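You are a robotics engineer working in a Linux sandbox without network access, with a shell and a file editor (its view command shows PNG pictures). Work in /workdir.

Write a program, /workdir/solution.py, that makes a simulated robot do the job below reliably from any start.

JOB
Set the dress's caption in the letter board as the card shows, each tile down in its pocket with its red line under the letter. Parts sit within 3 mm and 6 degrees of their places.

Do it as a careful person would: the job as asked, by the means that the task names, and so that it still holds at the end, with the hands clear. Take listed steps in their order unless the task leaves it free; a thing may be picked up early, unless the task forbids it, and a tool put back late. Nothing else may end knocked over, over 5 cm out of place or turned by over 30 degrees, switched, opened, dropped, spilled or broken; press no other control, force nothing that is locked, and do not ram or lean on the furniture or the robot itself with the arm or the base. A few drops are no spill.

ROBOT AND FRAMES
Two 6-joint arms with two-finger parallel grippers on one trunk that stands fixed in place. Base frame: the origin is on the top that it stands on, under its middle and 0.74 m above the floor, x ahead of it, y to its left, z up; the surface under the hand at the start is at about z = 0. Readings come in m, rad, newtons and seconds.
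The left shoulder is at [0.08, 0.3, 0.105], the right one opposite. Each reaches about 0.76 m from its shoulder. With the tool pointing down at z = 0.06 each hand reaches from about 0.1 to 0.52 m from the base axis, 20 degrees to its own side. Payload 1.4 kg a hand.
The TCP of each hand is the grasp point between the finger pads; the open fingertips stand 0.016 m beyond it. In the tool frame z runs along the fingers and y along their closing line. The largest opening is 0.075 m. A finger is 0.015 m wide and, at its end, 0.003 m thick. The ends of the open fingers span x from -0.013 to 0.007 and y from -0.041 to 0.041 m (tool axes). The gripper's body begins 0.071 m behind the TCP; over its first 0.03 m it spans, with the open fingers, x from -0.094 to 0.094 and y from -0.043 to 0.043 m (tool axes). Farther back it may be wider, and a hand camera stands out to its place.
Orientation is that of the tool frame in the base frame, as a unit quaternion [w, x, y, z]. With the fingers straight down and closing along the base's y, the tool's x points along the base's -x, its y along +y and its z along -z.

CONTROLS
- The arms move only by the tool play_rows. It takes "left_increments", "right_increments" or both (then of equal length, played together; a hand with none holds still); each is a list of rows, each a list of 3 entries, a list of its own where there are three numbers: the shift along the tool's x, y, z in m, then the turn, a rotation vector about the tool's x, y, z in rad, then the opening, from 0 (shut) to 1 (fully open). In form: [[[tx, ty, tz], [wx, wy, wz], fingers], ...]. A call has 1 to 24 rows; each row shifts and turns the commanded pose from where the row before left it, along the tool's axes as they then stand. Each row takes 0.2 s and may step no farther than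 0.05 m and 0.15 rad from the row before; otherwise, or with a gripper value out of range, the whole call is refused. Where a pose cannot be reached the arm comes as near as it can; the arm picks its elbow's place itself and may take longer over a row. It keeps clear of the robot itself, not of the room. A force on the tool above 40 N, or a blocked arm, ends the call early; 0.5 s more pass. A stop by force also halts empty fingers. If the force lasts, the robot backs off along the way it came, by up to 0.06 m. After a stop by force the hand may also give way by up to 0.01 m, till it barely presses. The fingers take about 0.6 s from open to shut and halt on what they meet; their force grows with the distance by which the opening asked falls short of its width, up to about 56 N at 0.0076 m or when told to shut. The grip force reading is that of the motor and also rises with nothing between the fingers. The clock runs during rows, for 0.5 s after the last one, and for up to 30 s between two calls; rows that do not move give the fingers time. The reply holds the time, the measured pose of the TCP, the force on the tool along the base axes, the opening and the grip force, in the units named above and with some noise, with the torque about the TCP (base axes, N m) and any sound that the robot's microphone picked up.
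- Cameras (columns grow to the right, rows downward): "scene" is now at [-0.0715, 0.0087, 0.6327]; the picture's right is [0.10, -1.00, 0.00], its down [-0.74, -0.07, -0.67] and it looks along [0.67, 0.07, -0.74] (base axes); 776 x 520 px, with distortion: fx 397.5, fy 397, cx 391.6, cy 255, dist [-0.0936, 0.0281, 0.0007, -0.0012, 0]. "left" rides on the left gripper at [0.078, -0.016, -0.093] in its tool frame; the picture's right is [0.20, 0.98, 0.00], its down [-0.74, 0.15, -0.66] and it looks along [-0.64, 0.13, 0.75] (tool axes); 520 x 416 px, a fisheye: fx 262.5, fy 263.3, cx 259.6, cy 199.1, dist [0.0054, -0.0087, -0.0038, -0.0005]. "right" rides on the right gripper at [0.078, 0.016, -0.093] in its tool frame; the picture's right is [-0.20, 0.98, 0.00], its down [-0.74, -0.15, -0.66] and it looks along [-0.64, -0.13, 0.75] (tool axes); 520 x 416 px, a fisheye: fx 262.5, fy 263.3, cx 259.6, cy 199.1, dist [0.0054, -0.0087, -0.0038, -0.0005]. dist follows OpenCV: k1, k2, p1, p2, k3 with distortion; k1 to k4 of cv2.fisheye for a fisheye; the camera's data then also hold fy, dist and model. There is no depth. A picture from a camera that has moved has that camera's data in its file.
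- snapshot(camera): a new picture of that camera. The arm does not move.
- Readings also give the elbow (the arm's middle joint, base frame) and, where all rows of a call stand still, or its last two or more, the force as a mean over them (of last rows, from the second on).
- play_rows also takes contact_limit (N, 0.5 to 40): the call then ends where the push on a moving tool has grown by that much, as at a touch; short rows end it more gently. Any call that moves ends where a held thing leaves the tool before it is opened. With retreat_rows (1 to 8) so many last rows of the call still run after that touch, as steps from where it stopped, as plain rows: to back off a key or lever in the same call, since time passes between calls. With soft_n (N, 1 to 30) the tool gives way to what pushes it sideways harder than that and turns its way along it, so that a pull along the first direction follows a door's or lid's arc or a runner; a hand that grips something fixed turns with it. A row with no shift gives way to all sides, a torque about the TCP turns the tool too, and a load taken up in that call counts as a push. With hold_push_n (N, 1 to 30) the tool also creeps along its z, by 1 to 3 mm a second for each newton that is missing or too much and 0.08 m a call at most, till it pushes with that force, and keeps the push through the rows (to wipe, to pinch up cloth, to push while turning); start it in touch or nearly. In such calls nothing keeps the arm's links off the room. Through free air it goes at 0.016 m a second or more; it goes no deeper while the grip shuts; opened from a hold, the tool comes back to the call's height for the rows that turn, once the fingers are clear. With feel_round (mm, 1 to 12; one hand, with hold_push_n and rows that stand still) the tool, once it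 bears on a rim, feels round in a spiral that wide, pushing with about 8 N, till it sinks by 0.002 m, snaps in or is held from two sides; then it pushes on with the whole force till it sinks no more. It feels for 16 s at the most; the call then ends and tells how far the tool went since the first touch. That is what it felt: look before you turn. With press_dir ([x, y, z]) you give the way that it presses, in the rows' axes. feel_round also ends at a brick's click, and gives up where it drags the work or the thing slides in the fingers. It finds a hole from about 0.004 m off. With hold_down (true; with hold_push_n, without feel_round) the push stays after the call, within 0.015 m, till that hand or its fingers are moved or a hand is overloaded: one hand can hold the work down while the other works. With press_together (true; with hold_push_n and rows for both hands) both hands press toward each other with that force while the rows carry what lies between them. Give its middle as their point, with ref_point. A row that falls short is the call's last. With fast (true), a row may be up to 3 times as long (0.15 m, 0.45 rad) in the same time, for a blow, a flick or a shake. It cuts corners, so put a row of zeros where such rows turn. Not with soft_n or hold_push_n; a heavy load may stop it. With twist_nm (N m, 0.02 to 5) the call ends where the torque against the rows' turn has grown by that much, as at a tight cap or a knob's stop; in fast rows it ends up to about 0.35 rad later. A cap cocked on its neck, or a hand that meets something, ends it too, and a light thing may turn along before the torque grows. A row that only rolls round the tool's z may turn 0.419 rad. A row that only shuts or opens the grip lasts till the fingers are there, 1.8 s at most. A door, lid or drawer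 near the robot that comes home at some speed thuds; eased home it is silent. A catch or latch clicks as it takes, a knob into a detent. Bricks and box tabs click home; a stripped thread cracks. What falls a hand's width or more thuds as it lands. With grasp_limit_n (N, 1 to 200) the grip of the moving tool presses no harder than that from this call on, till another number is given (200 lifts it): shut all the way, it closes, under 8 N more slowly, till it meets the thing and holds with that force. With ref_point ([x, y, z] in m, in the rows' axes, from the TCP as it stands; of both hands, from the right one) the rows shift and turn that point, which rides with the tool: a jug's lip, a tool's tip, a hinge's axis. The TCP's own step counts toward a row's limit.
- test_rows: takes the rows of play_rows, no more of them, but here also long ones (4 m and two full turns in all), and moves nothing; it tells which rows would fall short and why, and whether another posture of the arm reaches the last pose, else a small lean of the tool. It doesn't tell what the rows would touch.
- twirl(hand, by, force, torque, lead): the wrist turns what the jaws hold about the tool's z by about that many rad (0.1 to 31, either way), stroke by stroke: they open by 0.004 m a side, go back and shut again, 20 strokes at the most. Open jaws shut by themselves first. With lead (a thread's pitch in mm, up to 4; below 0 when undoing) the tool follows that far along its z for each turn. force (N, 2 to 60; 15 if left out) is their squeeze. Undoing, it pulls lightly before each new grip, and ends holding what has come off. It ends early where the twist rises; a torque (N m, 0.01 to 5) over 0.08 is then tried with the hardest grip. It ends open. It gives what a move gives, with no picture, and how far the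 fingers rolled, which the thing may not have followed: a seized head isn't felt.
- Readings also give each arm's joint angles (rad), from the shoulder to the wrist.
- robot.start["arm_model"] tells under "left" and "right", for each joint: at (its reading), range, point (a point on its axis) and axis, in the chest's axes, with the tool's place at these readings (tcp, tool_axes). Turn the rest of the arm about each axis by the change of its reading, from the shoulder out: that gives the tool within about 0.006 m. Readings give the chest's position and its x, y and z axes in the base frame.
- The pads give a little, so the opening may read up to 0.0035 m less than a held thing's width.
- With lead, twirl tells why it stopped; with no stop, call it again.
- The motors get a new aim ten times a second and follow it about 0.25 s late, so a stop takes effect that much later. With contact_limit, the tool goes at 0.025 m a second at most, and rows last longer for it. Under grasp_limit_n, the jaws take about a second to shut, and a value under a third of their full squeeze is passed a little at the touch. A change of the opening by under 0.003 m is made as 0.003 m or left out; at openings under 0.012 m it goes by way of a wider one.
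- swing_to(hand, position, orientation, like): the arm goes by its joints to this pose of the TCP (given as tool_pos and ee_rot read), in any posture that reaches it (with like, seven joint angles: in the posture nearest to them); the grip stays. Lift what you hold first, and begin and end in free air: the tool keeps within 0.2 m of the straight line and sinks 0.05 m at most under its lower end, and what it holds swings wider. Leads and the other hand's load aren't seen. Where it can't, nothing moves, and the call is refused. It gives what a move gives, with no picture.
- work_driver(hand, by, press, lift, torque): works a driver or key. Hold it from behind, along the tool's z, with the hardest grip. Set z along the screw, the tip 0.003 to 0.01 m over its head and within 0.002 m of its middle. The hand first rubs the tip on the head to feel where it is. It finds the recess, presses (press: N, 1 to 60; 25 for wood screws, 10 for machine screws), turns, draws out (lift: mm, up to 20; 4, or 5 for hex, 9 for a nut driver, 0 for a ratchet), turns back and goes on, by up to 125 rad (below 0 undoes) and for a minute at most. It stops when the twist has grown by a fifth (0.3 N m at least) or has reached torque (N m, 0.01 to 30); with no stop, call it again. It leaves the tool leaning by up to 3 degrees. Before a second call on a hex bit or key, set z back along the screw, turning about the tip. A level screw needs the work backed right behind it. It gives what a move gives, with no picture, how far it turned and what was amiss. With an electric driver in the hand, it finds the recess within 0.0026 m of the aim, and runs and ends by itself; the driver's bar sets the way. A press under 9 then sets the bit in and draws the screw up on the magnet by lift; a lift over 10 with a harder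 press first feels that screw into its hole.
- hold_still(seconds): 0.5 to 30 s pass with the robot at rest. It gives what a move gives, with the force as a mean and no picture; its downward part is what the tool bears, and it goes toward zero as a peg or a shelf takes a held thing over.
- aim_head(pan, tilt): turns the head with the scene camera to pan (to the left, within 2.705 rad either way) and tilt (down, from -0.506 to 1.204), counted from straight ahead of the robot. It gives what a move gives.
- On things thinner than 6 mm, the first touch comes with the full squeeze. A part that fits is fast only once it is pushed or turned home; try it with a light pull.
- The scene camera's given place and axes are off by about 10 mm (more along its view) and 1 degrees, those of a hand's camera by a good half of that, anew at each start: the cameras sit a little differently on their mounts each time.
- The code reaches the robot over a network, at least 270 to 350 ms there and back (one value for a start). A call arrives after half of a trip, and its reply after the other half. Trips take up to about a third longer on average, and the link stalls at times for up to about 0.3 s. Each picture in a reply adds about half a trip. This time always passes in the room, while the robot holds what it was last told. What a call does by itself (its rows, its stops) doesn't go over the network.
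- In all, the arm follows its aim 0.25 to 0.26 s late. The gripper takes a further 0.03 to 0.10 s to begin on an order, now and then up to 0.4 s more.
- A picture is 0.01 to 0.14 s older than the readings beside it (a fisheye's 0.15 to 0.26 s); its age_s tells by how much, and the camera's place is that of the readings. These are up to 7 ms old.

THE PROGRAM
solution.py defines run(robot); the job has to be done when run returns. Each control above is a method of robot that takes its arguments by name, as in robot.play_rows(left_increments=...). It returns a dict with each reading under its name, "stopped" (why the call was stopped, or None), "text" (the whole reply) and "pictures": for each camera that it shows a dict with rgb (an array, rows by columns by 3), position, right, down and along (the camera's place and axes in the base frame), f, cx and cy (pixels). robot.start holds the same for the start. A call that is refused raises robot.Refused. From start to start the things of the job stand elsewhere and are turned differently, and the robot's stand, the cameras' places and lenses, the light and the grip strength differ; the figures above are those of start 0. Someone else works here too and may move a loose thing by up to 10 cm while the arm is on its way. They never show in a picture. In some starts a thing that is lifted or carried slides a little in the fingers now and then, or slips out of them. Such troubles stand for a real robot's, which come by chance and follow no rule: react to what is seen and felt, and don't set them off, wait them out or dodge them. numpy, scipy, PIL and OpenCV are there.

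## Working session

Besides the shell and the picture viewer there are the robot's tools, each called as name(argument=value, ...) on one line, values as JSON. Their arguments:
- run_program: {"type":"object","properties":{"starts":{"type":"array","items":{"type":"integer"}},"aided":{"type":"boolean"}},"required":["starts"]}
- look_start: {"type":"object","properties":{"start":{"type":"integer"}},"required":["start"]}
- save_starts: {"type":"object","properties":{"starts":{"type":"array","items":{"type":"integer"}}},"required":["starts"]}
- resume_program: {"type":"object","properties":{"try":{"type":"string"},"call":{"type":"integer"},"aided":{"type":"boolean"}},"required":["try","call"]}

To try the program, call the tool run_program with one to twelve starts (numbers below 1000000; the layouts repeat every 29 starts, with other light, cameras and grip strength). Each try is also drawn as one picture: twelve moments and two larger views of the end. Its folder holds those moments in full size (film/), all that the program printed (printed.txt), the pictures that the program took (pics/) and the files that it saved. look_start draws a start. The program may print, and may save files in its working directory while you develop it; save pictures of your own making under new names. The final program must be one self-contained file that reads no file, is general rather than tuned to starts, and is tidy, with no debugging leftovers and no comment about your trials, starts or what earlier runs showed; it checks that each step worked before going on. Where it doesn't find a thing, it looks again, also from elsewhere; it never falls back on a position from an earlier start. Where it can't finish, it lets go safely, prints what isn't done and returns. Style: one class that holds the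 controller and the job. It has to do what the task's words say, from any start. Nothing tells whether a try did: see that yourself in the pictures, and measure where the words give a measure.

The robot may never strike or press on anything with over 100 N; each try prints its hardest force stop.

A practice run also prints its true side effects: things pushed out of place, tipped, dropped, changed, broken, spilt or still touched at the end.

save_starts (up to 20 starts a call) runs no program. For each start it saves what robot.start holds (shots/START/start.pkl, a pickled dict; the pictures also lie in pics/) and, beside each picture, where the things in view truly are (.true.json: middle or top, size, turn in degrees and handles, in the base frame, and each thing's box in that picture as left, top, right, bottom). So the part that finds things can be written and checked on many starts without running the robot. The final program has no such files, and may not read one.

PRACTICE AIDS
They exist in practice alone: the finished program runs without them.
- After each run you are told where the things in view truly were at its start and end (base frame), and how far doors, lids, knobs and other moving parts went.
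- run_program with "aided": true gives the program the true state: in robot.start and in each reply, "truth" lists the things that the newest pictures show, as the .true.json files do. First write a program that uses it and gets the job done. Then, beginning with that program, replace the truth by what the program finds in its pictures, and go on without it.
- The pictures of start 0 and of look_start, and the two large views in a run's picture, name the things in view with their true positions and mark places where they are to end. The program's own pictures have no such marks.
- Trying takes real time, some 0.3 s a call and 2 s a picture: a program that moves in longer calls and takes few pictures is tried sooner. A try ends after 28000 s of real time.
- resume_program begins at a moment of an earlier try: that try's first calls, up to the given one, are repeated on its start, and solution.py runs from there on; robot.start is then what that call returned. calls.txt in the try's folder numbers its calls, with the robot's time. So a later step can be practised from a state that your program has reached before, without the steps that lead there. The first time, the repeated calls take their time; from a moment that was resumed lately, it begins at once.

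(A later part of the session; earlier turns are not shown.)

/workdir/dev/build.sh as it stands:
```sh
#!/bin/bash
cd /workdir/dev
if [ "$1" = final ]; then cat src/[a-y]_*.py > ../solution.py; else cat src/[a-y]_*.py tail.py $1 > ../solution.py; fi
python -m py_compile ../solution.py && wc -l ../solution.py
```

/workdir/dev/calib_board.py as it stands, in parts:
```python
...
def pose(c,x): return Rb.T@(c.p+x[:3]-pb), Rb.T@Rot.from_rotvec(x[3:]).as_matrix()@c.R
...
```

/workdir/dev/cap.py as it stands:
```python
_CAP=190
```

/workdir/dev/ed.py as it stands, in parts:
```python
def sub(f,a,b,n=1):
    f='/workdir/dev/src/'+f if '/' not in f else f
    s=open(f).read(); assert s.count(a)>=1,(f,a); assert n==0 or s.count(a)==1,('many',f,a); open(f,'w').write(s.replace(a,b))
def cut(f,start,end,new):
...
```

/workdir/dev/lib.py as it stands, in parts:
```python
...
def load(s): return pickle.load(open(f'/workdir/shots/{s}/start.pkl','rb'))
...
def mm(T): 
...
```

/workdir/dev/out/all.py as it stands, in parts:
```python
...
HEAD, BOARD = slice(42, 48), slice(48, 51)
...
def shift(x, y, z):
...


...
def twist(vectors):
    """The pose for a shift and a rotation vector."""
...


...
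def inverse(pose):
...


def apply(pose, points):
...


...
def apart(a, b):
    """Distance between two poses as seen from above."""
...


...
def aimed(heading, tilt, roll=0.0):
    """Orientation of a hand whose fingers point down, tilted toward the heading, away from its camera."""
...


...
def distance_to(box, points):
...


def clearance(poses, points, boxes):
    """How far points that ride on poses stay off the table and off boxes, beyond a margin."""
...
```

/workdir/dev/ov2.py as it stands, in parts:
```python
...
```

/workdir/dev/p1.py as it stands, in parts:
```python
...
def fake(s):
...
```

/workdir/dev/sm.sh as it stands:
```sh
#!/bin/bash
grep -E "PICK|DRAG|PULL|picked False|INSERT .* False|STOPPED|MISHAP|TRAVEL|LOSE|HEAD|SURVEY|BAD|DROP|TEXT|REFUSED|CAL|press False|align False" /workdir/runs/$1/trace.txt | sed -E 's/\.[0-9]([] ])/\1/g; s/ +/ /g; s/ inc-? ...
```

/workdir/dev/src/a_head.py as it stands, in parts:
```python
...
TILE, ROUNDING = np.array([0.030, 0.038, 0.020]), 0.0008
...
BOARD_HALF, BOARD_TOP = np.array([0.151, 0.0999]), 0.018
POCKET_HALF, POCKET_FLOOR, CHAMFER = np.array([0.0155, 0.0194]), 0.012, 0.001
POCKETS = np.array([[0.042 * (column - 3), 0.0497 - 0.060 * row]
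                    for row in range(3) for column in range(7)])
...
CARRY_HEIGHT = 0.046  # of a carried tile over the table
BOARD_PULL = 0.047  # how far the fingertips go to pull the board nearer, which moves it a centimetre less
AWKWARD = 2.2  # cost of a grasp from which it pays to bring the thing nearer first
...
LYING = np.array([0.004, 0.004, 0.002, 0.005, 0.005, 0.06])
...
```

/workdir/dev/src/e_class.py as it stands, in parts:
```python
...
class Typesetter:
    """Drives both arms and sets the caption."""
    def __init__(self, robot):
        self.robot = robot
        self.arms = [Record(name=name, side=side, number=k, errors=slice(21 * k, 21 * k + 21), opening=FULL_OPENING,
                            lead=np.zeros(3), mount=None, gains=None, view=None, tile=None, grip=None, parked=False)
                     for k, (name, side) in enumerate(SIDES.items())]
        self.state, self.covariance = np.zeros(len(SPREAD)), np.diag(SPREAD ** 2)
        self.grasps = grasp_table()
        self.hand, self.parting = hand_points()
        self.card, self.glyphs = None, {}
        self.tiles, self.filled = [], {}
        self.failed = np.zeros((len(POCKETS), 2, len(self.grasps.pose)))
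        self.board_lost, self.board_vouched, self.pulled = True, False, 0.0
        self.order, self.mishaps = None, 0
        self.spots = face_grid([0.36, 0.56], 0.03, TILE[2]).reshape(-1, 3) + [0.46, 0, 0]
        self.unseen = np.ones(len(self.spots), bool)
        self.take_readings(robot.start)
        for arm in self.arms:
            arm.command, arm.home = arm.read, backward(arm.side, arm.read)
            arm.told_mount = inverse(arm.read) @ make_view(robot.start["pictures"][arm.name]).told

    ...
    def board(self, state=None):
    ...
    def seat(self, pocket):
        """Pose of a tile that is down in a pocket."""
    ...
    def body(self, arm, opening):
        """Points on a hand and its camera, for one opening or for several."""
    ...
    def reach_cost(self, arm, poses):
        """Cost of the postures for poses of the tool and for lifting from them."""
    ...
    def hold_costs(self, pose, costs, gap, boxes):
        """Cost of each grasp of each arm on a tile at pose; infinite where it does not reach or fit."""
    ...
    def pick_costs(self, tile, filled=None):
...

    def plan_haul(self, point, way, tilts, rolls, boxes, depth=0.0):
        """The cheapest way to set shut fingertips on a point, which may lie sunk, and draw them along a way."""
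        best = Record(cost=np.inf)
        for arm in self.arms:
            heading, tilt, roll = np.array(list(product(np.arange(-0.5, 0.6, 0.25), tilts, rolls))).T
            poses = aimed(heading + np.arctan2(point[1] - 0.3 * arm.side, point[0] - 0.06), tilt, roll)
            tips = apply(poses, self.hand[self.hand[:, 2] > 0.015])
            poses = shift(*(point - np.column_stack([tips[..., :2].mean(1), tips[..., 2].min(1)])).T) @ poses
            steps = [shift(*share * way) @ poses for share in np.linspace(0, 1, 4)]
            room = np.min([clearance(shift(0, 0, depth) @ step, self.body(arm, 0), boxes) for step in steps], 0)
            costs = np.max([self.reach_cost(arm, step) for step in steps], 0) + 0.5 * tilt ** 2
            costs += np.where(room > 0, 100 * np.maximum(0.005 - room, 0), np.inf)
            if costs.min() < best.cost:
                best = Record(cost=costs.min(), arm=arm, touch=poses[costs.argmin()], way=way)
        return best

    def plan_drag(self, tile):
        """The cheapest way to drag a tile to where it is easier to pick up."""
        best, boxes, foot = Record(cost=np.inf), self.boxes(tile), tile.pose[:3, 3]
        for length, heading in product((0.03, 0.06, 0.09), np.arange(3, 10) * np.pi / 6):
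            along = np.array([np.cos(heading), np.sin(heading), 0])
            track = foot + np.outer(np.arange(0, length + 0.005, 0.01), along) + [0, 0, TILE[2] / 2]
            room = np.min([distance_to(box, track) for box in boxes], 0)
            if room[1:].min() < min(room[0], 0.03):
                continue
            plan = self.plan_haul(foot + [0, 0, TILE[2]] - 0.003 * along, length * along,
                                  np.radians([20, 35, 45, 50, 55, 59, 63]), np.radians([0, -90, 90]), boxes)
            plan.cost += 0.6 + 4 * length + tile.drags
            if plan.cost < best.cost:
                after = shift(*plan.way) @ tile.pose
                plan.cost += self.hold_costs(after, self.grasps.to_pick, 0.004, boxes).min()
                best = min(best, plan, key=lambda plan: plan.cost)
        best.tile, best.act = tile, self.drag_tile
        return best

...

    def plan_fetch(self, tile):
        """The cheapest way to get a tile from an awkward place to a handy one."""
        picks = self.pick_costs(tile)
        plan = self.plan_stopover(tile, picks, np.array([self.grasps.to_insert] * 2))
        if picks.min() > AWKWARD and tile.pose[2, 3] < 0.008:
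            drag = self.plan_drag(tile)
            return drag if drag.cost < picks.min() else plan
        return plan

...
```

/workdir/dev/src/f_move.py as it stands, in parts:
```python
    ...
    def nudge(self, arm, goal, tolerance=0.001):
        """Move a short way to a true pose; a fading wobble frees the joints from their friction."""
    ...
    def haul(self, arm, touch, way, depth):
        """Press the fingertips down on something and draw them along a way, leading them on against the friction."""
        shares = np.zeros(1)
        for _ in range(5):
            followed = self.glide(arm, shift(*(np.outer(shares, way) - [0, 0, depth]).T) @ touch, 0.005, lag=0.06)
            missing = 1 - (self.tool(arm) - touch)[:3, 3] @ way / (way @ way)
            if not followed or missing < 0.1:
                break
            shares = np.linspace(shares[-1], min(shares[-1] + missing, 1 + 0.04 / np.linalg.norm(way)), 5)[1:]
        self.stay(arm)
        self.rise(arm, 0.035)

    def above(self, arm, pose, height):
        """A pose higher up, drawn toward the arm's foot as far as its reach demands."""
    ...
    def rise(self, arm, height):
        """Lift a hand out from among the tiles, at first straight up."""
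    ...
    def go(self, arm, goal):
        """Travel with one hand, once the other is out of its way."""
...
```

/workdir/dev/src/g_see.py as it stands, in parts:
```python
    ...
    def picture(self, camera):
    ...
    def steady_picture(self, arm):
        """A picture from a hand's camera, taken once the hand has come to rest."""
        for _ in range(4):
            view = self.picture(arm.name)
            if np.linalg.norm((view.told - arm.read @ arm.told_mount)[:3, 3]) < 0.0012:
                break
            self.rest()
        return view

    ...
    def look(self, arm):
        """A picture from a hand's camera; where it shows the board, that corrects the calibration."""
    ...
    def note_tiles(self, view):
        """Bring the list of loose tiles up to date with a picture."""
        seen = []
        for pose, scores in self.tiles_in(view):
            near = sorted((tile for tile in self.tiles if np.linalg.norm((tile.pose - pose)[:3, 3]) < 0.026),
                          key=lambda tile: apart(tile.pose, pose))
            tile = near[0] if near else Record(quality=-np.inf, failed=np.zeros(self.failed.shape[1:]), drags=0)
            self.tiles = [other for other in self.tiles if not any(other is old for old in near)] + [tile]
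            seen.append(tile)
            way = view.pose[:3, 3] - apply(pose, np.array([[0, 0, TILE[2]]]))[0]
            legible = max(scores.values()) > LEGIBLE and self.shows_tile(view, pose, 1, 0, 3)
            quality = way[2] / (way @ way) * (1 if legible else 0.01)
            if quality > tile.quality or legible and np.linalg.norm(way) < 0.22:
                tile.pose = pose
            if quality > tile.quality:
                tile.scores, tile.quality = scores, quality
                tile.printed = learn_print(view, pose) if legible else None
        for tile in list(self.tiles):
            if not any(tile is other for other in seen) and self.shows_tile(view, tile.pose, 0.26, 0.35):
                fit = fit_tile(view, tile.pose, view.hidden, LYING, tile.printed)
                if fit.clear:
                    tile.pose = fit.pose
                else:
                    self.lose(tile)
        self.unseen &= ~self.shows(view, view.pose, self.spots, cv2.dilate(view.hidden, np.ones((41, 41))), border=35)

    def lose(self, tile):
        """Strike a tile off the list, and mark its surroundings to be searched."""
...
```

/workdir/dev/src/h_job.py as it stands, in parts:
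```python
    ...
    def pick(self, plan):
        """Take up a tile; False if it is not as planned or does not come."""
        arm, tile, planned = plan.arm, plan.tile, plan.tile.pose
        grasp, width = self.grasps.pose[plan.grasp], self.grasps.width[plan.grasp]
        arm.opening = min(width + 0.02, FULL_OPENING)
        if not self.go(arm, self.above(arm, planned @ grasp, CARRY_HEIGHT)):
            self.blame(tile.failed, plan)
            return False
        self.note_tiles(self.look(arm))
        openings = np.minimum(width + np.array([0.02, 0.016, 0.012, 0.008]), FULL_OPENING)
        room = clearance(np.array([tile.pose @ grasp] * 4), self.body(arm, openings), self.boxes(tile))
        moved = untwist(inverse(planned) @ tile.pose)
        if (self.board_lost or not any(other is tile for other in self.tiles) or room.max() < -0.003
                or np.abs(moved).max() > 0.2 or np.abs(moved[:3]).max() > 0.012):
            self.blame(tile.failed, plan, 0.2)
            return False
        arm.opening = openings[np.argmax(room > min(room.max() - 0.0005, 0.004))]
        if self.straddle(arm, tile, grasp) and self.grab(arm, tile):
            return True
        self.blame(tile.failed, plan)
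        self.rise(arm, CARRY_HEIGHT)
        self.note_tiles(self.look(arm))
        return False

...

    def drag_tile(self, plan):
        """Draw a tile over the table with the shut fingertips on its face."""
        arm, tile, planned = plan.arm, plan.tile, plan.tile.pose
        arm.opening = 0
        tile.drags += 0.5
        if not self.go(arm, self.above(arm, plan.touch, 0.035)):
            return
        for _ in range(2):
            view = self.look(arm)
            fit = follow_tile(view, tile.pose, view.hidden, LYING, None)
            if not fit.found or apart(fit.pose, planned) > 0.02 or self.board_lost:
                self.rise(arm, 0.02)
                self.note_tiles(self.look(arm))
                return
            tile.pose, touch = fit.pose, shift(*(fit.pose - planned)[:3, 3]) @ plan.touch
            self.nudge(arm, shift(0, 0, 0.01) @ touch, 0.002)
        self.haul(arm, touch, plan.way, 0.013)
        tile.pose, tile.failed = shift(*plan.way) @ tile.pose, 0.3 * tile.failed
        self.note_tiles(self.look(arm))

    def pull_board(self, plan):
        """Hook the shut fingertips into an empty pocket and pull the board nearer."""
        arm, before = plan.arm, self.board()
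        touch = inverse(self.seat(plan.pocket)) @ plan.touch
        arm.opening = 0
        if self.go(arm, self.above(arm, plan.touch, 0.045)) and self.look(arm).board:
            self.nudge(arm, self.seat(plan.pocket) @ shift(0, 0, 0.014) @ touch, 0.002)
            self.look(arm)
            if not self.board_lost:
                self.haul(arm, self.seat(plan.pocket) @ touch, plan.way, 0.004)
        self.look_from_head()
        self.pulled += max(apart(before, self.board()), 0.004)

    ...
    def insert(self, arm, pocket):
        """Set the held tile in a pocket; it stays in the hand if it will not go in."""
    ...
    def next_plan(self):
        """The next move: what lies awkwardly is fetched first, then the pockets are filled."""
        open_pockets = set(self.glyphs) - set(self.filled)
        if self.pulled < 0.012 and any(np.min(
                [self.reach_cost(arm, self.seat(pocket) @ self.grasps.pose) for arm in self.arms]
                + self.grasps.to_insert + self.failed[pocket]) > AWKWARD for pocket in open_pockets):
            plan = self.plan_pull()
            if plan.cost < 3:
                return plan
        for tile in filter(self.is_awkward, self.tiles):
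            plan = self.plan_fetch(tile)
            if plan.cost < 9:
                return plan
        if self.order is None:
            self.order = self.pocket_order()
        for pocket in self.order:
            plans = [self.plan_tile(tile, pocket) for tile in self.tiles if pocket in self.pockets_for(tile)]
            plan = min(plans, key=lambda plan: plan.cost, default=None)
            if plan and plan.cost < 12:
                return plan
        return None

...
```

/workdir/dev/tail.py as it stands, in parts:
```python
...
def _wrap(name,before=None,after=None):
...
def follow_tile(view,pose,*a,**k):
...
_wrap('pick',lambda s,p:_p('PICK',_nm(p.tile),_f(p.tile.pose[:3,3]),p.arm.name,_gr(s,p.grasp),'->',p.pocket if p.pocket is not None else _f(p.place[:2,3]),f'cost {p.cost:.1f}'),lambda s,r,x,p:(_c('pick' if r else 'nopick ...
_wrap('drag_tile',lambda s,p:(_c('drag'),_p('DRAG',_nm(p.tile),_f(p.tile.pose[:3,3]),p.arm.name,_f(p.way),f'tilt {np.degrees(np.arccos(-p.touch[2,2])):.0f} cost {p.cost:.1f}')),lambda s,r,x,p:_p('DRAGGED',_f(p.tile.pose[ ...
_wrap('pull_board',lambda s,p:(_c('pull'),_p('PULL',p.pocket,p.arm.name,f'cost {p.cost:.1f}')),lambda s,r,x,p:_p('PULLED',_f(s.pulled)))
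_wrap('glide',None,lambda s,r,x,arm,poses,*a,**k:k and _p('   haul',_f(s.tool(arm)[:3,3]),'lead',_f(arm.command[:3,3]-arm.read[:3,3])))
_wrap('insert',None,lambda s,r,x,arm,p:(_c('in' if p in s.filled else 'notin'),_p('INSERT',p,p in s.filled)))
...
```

```bash
cd /workdir/dev && python - <<'E'
from ed import *
cut('e_class.py','    def plan_haul(','    def plan_fetch(','''    def plan_haul(self, point, way, angles, boxes, sunk=0.0):
        """The cheapest way to hook shut fingertips in at a point and draw them along a way."""
        heading, tilt, roll = np.radians(list(product(*angles))).T
        poses = aimed(heading + np.arctan2(-way[1], -way[0]), tilt, roll)
        tips = apply(poses, self.hand[self.hand[:, 2] > 0.015])
        poses = shift(*(point - np.column_stack([tips[..., :2].mean(1), tips[..., 2].min(1)])).T) @ poses
        steps = [shift(*share * way) @ poses for share in np.linspace(0, 1, 4)]
        best, effort = Record(cost=np.inf), 0.5 * tilt ** 2 + np.abs(heading)
        for tried in self.hauls:
            effort += (apart(poses, tried) < 0.025) * (0.4 + (np.linalg.norm(poses - tried, axis=(1, 2)) < 0.3))
        for arm in self.arms:
            costs = effort + np.max([self.reach_cost(arm, step) for step in steps], 0)
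            for step in steps if costs.min() < best.cost else []:
                room = clearance(shift(0, 0, sunk) @ step, self.body(arm, 0), boxes)
                costs += np.where(room > 0, 30 * np.maximum(0.005 - room, 0), np.inf)
            if costs.min() < best.cost:
                best = Record(cost=costs.min(), arm=arm, touch=poses[costs.argmin()], way=way)
        return best

    def plan_rake(self, tile):
        """The cheapest way to rake a tile, by its far edge, to where it is easier to pick up."""
        best, boxes, middle = Record(cost=np.inf), self.boxes(tile), tile.pose[:3, 3] + [0, 0, TILE[2] / 2]
        for length, heading in product((0.03, 0.05, 0.08), np.radians(np.arange(110, 251, 10))):
            along = np.array([np.cos(heading), np.sin(heading), 0])
            room = np.min([distance_to(box, middle + np.outer(np.linspace(0, length, 6), along)) for box in boxes], 0)
            if room[1:].min() < min(room[0], 0.025):
                continue
            square = np.abs(along @ tile.pose[:3, :2])
            behind = middle - along * (0.008 + 1 / (square / (TILE[:2] / 2)).max())
            plan = self.plan_haul(behind, length * along, [(-15, 0, 15), range(20, 66, 5), (0, -90, 90)], boxes)
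            plan.cost += 0.5 + 4 * length + square.min()
            if plan.cost < best.cost:
                plan.cost += self.hold_costs(shift(*plan.way) @ tile.pose, self.grasps.to_pick, 0.004, boxes).min()
                best = min(best, plan, key=lambda plan: plan.cost)
        best.act, best.tile = self.rake_tile, tile
        return best

    def plan_pull(self):
        """The cheapest way to pull the board nearer by one of its empty pockets."""
        plans, way = [], np.array([self.pulled - BOARD_PULL, 0, 0])
        for pocket in set(range(len(POCKETS))) - set(self.filled):
            plan = self.plan_haul(self.seat(pocket)[:3, 3], way, [range(-60, 61, 20), (-10, 0, 10, 20), [0]],
                                  self.boxes(), BOARD_TOP - POCKET_FLOOR + 0.006)
            ahead, aside = (self.board() - self.seat(pocket))[:2, 3]
            plan.cost, plan.act, plan.pocket = plan.cost + 15 * abs(aside) - 3 * ahead, self.pull_board, pocket
            plans.append(plan)
        return min(plans, key=lambda plan: plan.cost)

''')
sub('e_class.py','''            drag = self.plan_drag(tile)
            return drag if drag.cost < picks.min() else plan''','''            rake = self.plan_rake(tile)
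            return rake if rake.cost < picks.min() else plan''')
sub('e_class.py','self.order, self.mishaps = None, 0','self.order, self.hauls, self.mishaps = None, [], 0')
sub('a_head.py','BOARD_PULL = 0.047','BOARD_PULL = 0.05')
sub('g_see.py',', drags=0)',')')
cut('h_job.py','    def drag_tile(','    def pull_board','''    def rake_tile(self, plan):
        """Lay the shut fingers over a tile's far edge and draw it nearer."""
        arm, tile, planned = plan.arm, plan.tile, plan.tile.pose
        arm.opening = 0
        self.hauls.append(plan.touch)
        if not self.go(arm, self.above(arm, plan.touch, 0.045)):
            return
        for _ in range(2):
            view = self.look(arm)
            fit = follow_tile(view, tile.pose, view.hidden, LYING, None)
            if not fit.found or apart(fit.pose, planned) > 0.02 or self.board_lost:
                self.rise(arm, 0.02)
                break
            tile.pose, touch = fit.pose, shift(*(fit.pose - planned)[:3, 3]) @ plan.touch
            self.nudge(arm, shift(0, 0, 0.018) @ touch, 0.002)
        else:
            self.haul(arm, touch, plan.way, 0)
        self.lose(tile)
        self.note_tiles(self.look(arm))

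''')
sub('h_job.py','''        arm.opening = 0
        if self.go(arm, self.above(arm, plan.touch, 0.045)) and''','''        arm.opening = 0
        self.hauls.append(plan.touch)
        if self.go(arm, self.above(arm, plan.touch, 0.045)) and''')
sub('f_move.py','''self.rise(arm, 0.035)''','''self.rise(arm, CARRY_HEIGHT)''')
sub('/workdir/dev/tail.py',"_wrap('drag_tile'","_wrap('rake_tile'")
sub('/workdir/dev/p3.py','plan_drag','plan_rake')
E
python p3.py 12 16; python - <<'E'
import sys; sys.path.insert(0,'/workdir/dev')
from p1 import *
J=fake(19); T=[t for t in J.tiles if t.pose[0,3]>.7][0]; p=J.plan_rake(T); print(J.pick_costs(T).min(),p.cost,getattr(p,'way',0))
E
```

```text
12 awkward 1 1.8
  tile [689. -31.] pick 3.7 full 3.91 drag 1.61 right [-43.3013 -25.       0.    ] [ 30.  50. -90.] [ 0.46  1.13  0.85  0.29  0.05 -1.61] fetch rake_tile 1.6 3.1
  worst pocket 0.88 0.1
16 awkward 1 1.3
  tile [769. 309.] pick inf full inf drag 1.72 left [-49.2404  -8.6824   0.    ] [ 10.  60. -90.] [ 0.05  1.16  0.92  0.01  0.11 -1.63] fetch rake_tile 1.7 1.9
  worst pocket 2.92 0.1
  pull -0.2751714220652669 13 left [ 0. 10.  0.]
1.3847063845023895 1.6370893092949153 [-0.0433 -0.025   0.    ]
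```

```bash
cd /workdir/dev && echo "_CAP=200" > cap.py && ./build.sh cap.py
```

```text
1735 ../solution.py
```

run_program(starts=[74,70])

```text
start 74: the program ran to its end; ended at 346 s after 201 calls; force stops 0; side effects: none; picture: runs/020_start74/film.png
truly, at the start (base frame, m): letter board middle [0.543, -0.016, 0.01], turned -178.0 degrees; letter tile middle [0.314, 0.334, 0.01], turned -105.0 degrees; letter tile middle [0.596, -0.383, 0.01], turned -131.0 degrees; letter tile middle [0.282, -0.211, 0.01], turned 115.0 degrees; letter tile middle [0.473, 0.35, 0.01], turned -107.0 degrees; letter tile middle [0.531, -0.361, 0.01], turned 30.0 degrees; letter tile middle [0.447, 0.143, 0.01], turned 161.0 degrees; letter tile middle [0.308, -0.018, 0.01], turned 117.0 degrees; letter tile middle [0.769, 0.309, 0.01], turned -172.0 degrees; letter tile middle [0.277, 0.214, 0.01], turned -167.0 degrees; letter tile middle [0.292, 0.148, 0.01], turned -109.0 degrees; letter tile middle [0.664, -0.285, 0.01], turned 76.0 degrees; letter tile middle [0.399, -0.197, 0.01], turned -140.0 degrees; letter tile middle [0.523, -0.26, 0.01], turned 143.0 degrees; letter tile middle [0.479, -0.196, 0.01], turned 175.0 degrees; letter tile middle [0.472, 0.263, 0.01], turned -27.0 degrees
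truly, at the end (base frame, m): letter board middle [0.525, -0.017, 0.01], turned -177.0 degrees; letter tile middle [0.596, -0.383, 0.01], turned -131.0 degrees; letter tile middle [0.282, -0.211, 0.01], turned 115.0 degrees; letter tile middle [0.531, -0.361, 0.01], turned 30.0 degrees; letter tile middle [0.308, -0.018, 0.01], turned 117.0 degrees; letter tile middle [0.736, 0.306, 0.01], turned -170.0 degrees; letter tile middle [0.277, 0.214, 0.01], turned -167.0 degrees; letter tile middle [0.292, 0.148, 0.01], turned -109.0 degrees; letter tile middle [0.664, -0.285, 0.01], turned 76.0 degrees; letter tile middle [0.399, -0.197, 0.01], turned -140.0 degrees; letter tile middle [0.523, -0.26, 0.01], turned 143.0 degrees; letter tile middle [0.479, -0.196, 0.01], turned 175.0 degrees; letter tile middle [0.386, -0.28, 0.01], turned -102.0 degrees; letter tile middle [0.365, 0.189, 0.01], turned 170.0 degrees
CAPPED
filled 0 calls 201 cpu 22 wall 277 {'head': 3, 'rest': 27, 'survey': 1, 'pull': 1, 'drag': 1, 'lose': 1}

start 70: the program ran to its end; ended at 378 s after 201 calls; force stops 0; side effects: none; picture: runs/020_start70/film.png
truly, at the start (base frame, m): letter board middle [0.522, 0.049, 0.01], turned -92.0 degrees; letter tile middle [0.682, 0.402, 0.01], turned -143.0 degrees; letter tile middle [0.411, -0.154, 0.01], turned -109.0 degrees; letter tile middle [0.39, -0.235, 0.01], turned -61.0 degrees; letter tile middle [0.681, 0.193, 0.01], turned 41.0 degrees; letter tile middle [0.689, -0.031, 0.01], turned -158.0 degrees; letter tile middle [0.466, 0.375, 0.01], turned -62.0 degrees; letter tile middle [0.325, 0.35, 0.01], turned -119.0 degrees; letter tile middle [0.366, 0.121, 0.01], turned 81.0 degrees; letter tile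 middle [0.364, 0.046, 0.01], turned 174.0 degrees; letter tile middle [0.577, 0.289, 0.01], turned 150.0 degrees; letter tile middle [0.289, -0.147, 0.01], turned 130.0 degrees; letter tile middle [0.295, -0.021, 0.01], turned -169.0 degrees; letter tile middle [0.505, -0.199, 0.01], turned 142.0 degrees; letter tile middle [0.682, -0.227, 0.01], turned 71.0 degrees; letter tile middle [0.687, 0.306, 0.01], turned 23.0 degrees
truly, at the end (base frame, m): letter board middle [0.522, 0.049, 0.01], turned -92.0 degrees; letter tile middle [0.682, 0.402, 0.01], turned -143.0 degrees; letter tile middle [0.411, -0.154, 0.01], turned -109.0 degrees; letter tile middle [0.39, -0.235, 0.01], turned -61.0 degrees; letter tile middle [0.681, 0.193, 0.01], turned 41.0 degrees; letter tile middle [0.658, -0.042, 0.01], turned -160.0 degrees; letter tile middle [0.569, -0.037, 0.022], turned -92.0 degrees; letter tile middle [0.325, 0.35, 0.01], turned -119.0 degrees; letter tile middle [0.366, 0.121, 0.01], turned 81.0 degrees; letter tile middle [0.57, 0.005, 0.022], turned -92.0 degrees; letter tile middle [0.577, 0.289, 0.01], turned 150.0 degrees; letter tile middle [0.289, -0.147, 0.01], turned 130.0 degrees; letter tile middle [0.295, -0.021, 0.01], turned -169.0 degrees; letter tile middle [0.505, -0.199, 0.01], turned 142.0 degrees; letter tile middle [0.682, -0.227, 0.01], turned 71.0 degrees; letter tile middle [0.687, 0.306, 0.01], turned 23.0 degrees
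CAPPED
filled 2 calls 201 cpu 29 wall 310 {'head': 2, 'rest': 11, 'survey': 1, 'drag': 2, 'unfit': 1, 'lose': 2, 'pick': 2, 'in': 2}
```

```bash
cd /workdir/dev && for s in 74 70; do awk '/DRAG /{p=1} p' /workdir/runs/020_start$s/trace.txt | grep -v "look . board False  None" | head -16 | cut -c1-130; done; ./sm.sh 020_start70 | tail -8
```

```text
 140 DRAG R [763.2 307.9   0.0] left [-49.2  -8.7   0.0] tilt 55 cost 1.6
 151     tile clear 0.96 79 [-10.3  -1.2  -0.9   0.6   0.4  -1.0]
 152    nudge 1 [-1.0 -0.8 -1.4] lead [0.9 0.8 1.5]
 160     tile clear 0.96 47 [-0.2 -0.6  0.8  0.0 -0.0  0.9]
 161    nudge 1 [-0.3 -0.3 -1.7] lead [0.2 0.3 1.8]
 162    haul [784.1 313.6  26.9] lead [-0.9 -0.3 -5.4]
 163    haul [736.8 306.0  30.4] lead [-3.5 -1.6 -9.2]
 165 LOSE R [773.4 311.1  -0.1]
 173 DRAGGED [773.4 311.1  -0.1] False
 173 PICK D [310.1 -19.2  -0.9] left q1 tilt0 inc0 w30 -> [325.0 -25.0] cost 4.0
 184   look l board True  0.82 106 [ 0.9  3.1  1.8 -0.3  0.1 -0.0]
 185    nudge 1 [ 0.8 -0.2  2.2] lead [-0.9  0.1 -2.1]
 193   look l board True  0.82 95 [ 0.1  0.8  0.8 -0.1 -0.0 -0.1]
 193     tile clear 0.83 90 [-0.1  0.6 -0.4  0.0 -0.0  0.4]
 194    nudge 1 [ 0.3 -0.9  1.0] lead [-0.3  0.8 -0.9]
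 115 DRAG E [691.9 -32.4  -0.1] right [-43.3 -25.0   0.0] tilt 50 cost 2.0
 121     tile NOTFOUND 0.33 27 [-1.8 -0.6 -1.4  0.0 -0.0  0.9]
 122 LOSE E [691.9 -32.4  -0.1]
 123 DRAGGED [691.9 -32.4  -0.1] False
 123 DRAG E [696.0 -28.9   2.1] right [-47.0 -17.1   0.0] tilt 55 cost 2.2
 129     tile clear 0.89 73 [ 2.0  0.4 -0.5  0.0  0.1 -0.1]
 130    nudge 1 [-0.2 -0.1  0.2] lead [ 0.2  0.1 -0.2]
 131     tile clear 0.89 63 [ 0.0 -0.2 -0.5  0.1 -0.0 -0.4]
 132    nudge 1 [0.2 0.2 0.2] lead [-0.2 -0.2 -0.2]
 133    haul [703.7 -27.1  29.6] lead [-0.2  0.1 -6.8]
 134    haul [662.0 -42.2  32.4] lead [-5.6 -2.1 -9.5]
 135    haul [656.1 -44.5  32.4] lead [-5.1 -1.7 -9.5]
 137 LOSE E [694.1 -29.9   1.1]
 138   look r board True  0.83 77 [-1.7  2.0  0.9 -0.4  0.0 -0.2]
 138 DRAGGED [694.1 -29.9   1.1] False
 138 PICK E [367.5  47.0  -1.0] left q1 tilt40 inc0 w30 -> 4 cost 1.5
 122 LOSE E [691 -32 -0]
 123 DRAGGED [691 -32 -0] False
 123 DRAG E [696 -28 2] right [-47 -17 0] tilt 55 cost 2.2
 137 LOSE E [694 -29 1]
 138 DRAGGED [694 -29 1] False
 138 PICK E [367 47 -1] left q1 tilt40 -> 4 cost 1.5
 172 PICK T [465 375 -0] left q1 tilt43 -> 5 cost 2.1
 196 PICK V [683 406 -0] left q2 tilt45 -> [595 365] cost 3.5
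```

```bash
cd /workdir/dev && cat > rs.py <<'E'
from p1 import *
def restore(run,call):
    s=int(run.split('start')[1]); log=pickle.load(open(f'/workdir/runs/{run}/log.pkl','rb')); L=min(log,key=lambda l:abs(l['call']-call))
    J=Typesetter(Record(start=load(s%29))); J.state=L['state']; J.card=Record(told=L['card']@inverse(twist(J.state[HEAD])),relative=np.eye(4))
    J.glyphs={p:0 for p in [0,1,2,3,4,5,7,8,9,10,11,14,15,16,18,19,20]}; J.filled={p:0 for p in L['filled']}
    J.tiles=[Record(pose=T,failed=np.zeros(J.failed.shape[1:])) for T in L['tiles']]; return J,log,L
E
python - <<'E'
from rs import *
for run,c in [('020_start74',184),('020_start70',170)]:
    J,log,L=restore(run,c)
    print(run,J.state[:6]*57.3,J.state[21:27]*57.3)
    for t in J.tiles:
        a,b=J.pick_costs(t).min(1),J.pick_costs(t,J.glyphs).min(1)
        if b.min()>1.2: print(mm(t.pose),a,b)
    for a in('left','right'):
        ll=[l for l in log if l['arm']==a]; M=np.array([inverse(l['read'])@l['told'] for l in ll]); m=np.median(M[:,:3,3],0)
        print(a,m*1e3,[(l['call'],*np.round((x-m)*1e3,1).tolist()) for l,x in zip(ll,M[:,:3,3])][-12:])
s=load(16); J=Typesetter(Record(start=s)); print(J.arms[0].told_mount[:3,3],J.arms[1].told_mount[:3,3])
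E
```

```text
020_start74 [-0.4985  0.0213 -0.1597  4.3502  1.891   2.4023] [ 0.046  -0.1136  0.588   1.575  -0.0734  0.1892]
left [ 77.4545 -16.2284 -92.6235] [(43, -0.4, 0.3, 0.2), (46, 0.1, -0.7, 0.1), (49, -0.2, 0.4, 0.4), (122, 0.9, -0.6, -0.2), (125, 0.1, -0.8, 0.0), (128, 0.1, -0.8, -0.0), (130, -0.2, -0.8, 0.1), (151, 1.1, 0.7, -0.5), (160, 0.6, 0.6, -0.1), (173, 1.1, 1.2, -0.4), (184, -0.3, 1.2, -0.4), (193, -0.2, 1.0, 0.0)]
right [ 77.5114  16.4118 -93.433 ] [(80, -0.1, -0.2, -0.0), (83, 0.0, -0.4, -0.2), (86, 0.7, -0.3, -0.2), (90, 0.1, -0.0, 0.5), (94, -0.0, 0.2, 0.0), (97, 0.6, 0.3, -0.2), (100, 0.3, 0.1, -0.2), (104, -0.3, -0.1, 0.2), (107, -0.6, -0.4, 0.4), (111, 0.1, 0.3, -0.1), (114, -0.3, 0.2, 0.1), (117, 0.1, -0.3, -0.2)]
020_start70 [ 0.7197  0.1522  0.5516 -2.4129  0.0434  1.5323] [-0.5353  0.2263 -0.1446 -1.8621  1.1603  1.0195]
left [ 77.4908 -16.7765 -92.9668] [(172, -0.1, -0.0, 0.2), (175, 0.3, -0.3, -0.4), (177, 0.5, -0.2, -0.0), (179, 0.1, -0.2, -0.3), (182, 0.7, -0.0, -0.2), (185, -0.1, -0.1, -0.1), (188, 0.1, -0.4, 0.0), (191, -0.1, 0.0, -0.1), (193, -0.0, -0.1, -0.3), (196, 0.1, -0.3, 0.1), (199, 0.5, -0.2, -0.0), (201, 0.2, 0.2, -0.3)]
right [ 77.5663  16.1923 -93.3373] [(81, 0.1, 0.1, -0.5), (87, -0.4, 0.1, -0.3), (90, 0.3, -0.1, 0.0), (94, -0.3, 0.3, 0.1), (98, -0.1, 0.4, 0.3), (101, -0.5, 0.4, 0.3), (104, 0.1, -0.2, -0.3), (121, -0.2, -0.2, 0.3), (123, -0.5, -0.2, 0.2), (129, 0.4, 0.0, 0.0), (131, 0.2, -0.3, -0.0), (138, 0.1, -0.1, 0.3)]
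[ 0.0771 -0.0162 -0.0929] [ 0.0776  0.0163 -0.0934]
```

```bash
cd /workdir/dev && awk '/PULL /{p=1} p' /workdir/runs/020_start74/trace.txt | head -10 | cut -c1-130; grep -m1 -A3 " 121 " /workdir/runs/020_start70/trace.txt; python ov2.py f 70:121 70:129 74:130
```

```text
 125 PULL 13 left cost -0.3
 128   look l board True  0.85 275 [ 0.2  0.9  0.0  0.1  0.0 -0.0]
 129    nudge 1 [-1.0 -0.2 -0.6] lead [1.0 0.1 0.6]
 130   look l board True  0.79 190 [ 0.4 -0.3  0.7  0.2 -0.2 -0.1]
 131    haul [416.6  -9.5  29.1] lead [ 0.1 -0.9 -4.1]
 132    haul [397.7 -14.4  31.5] lead [-31.1   3.5  -7.8]
 133    haul [338.6 -11.9  24.4] lead [-2.3  1.5  0.4]
 140 HEAD board [ 526.9  -17.4 -177.4] 17
 140 PULLED 18.8
 140 DRAG R [763.2 307.9   0.0] left [-49.2  -8.7   0.0] tilt 55 cost 1.6
 121   look r board False  None 
 121     tile NOTFOUND 0.33 27 [-1.8 -0.6 -1.4  0.0 -0.0  0.9]
 122 LOSE E [691.9 -32.4  -0.1]
 123   look r board False  None 
```

View /workdir/dev/out/a.png

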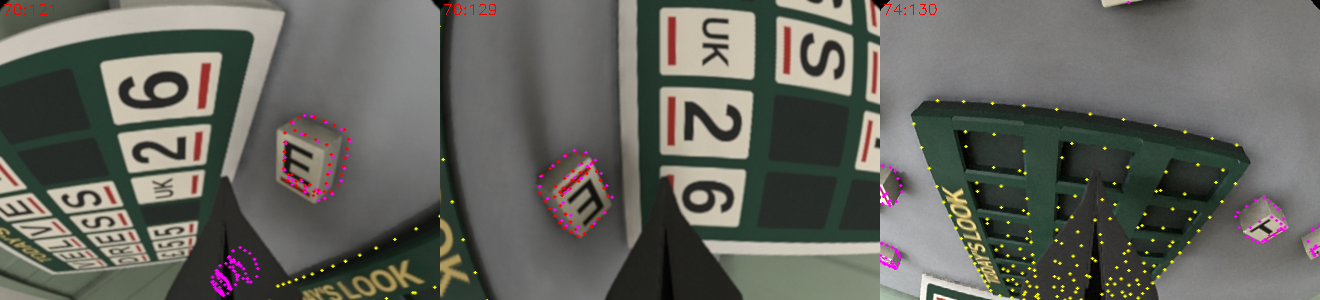

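```bash
cd /workdir/dev && python - <<'E'
from ed import *
sub('g_see.py','[:3, 3]) < 0.0012:','[:3, 3]) < 0.0025:')
sub('g_see.py','''        for _ in range(4):
            view = self.picture(arm.name)
            if np''','''        for _ in range(3):
            view = self.picture(arm.name)
            if np''')
sub('h_job.py','fit = follow_tile(view, tile.pose, view.hidden, LYING, None)','fit = follow_tile(view, tile.pose, view.hidden, LYING, tile.printed)')
sub('h_job.py','plan.way, 0.004)','plan.way, 0.013)')
sub('h_job.py','self.pulled < 0.012','self.pulled < 0.025')
sub('e_class.py','(-10, 0, 10, 20), [0]]','(-12, -6, 0), [0]]')
sub('h_job.py','self.pulled += max(apart(before, self.board()), 0.004)','self.pulled += max(apart(before, self.board()), 0.007)')
sub('/workdir/dev/tail.py',"_wrap('glide',None,lambda s,r,x,arm,poses,*a,**k:k and","_wrap('glide',None,lambda s,r,x,arm,poses,*a,**k:'lag' in k and")
E
python p3.py 16 | tail -1; ./build.sh
```

```text
  pull 0.3453534277619805 13 right [-20.   0.   0.]
1734 ../solution.py
```

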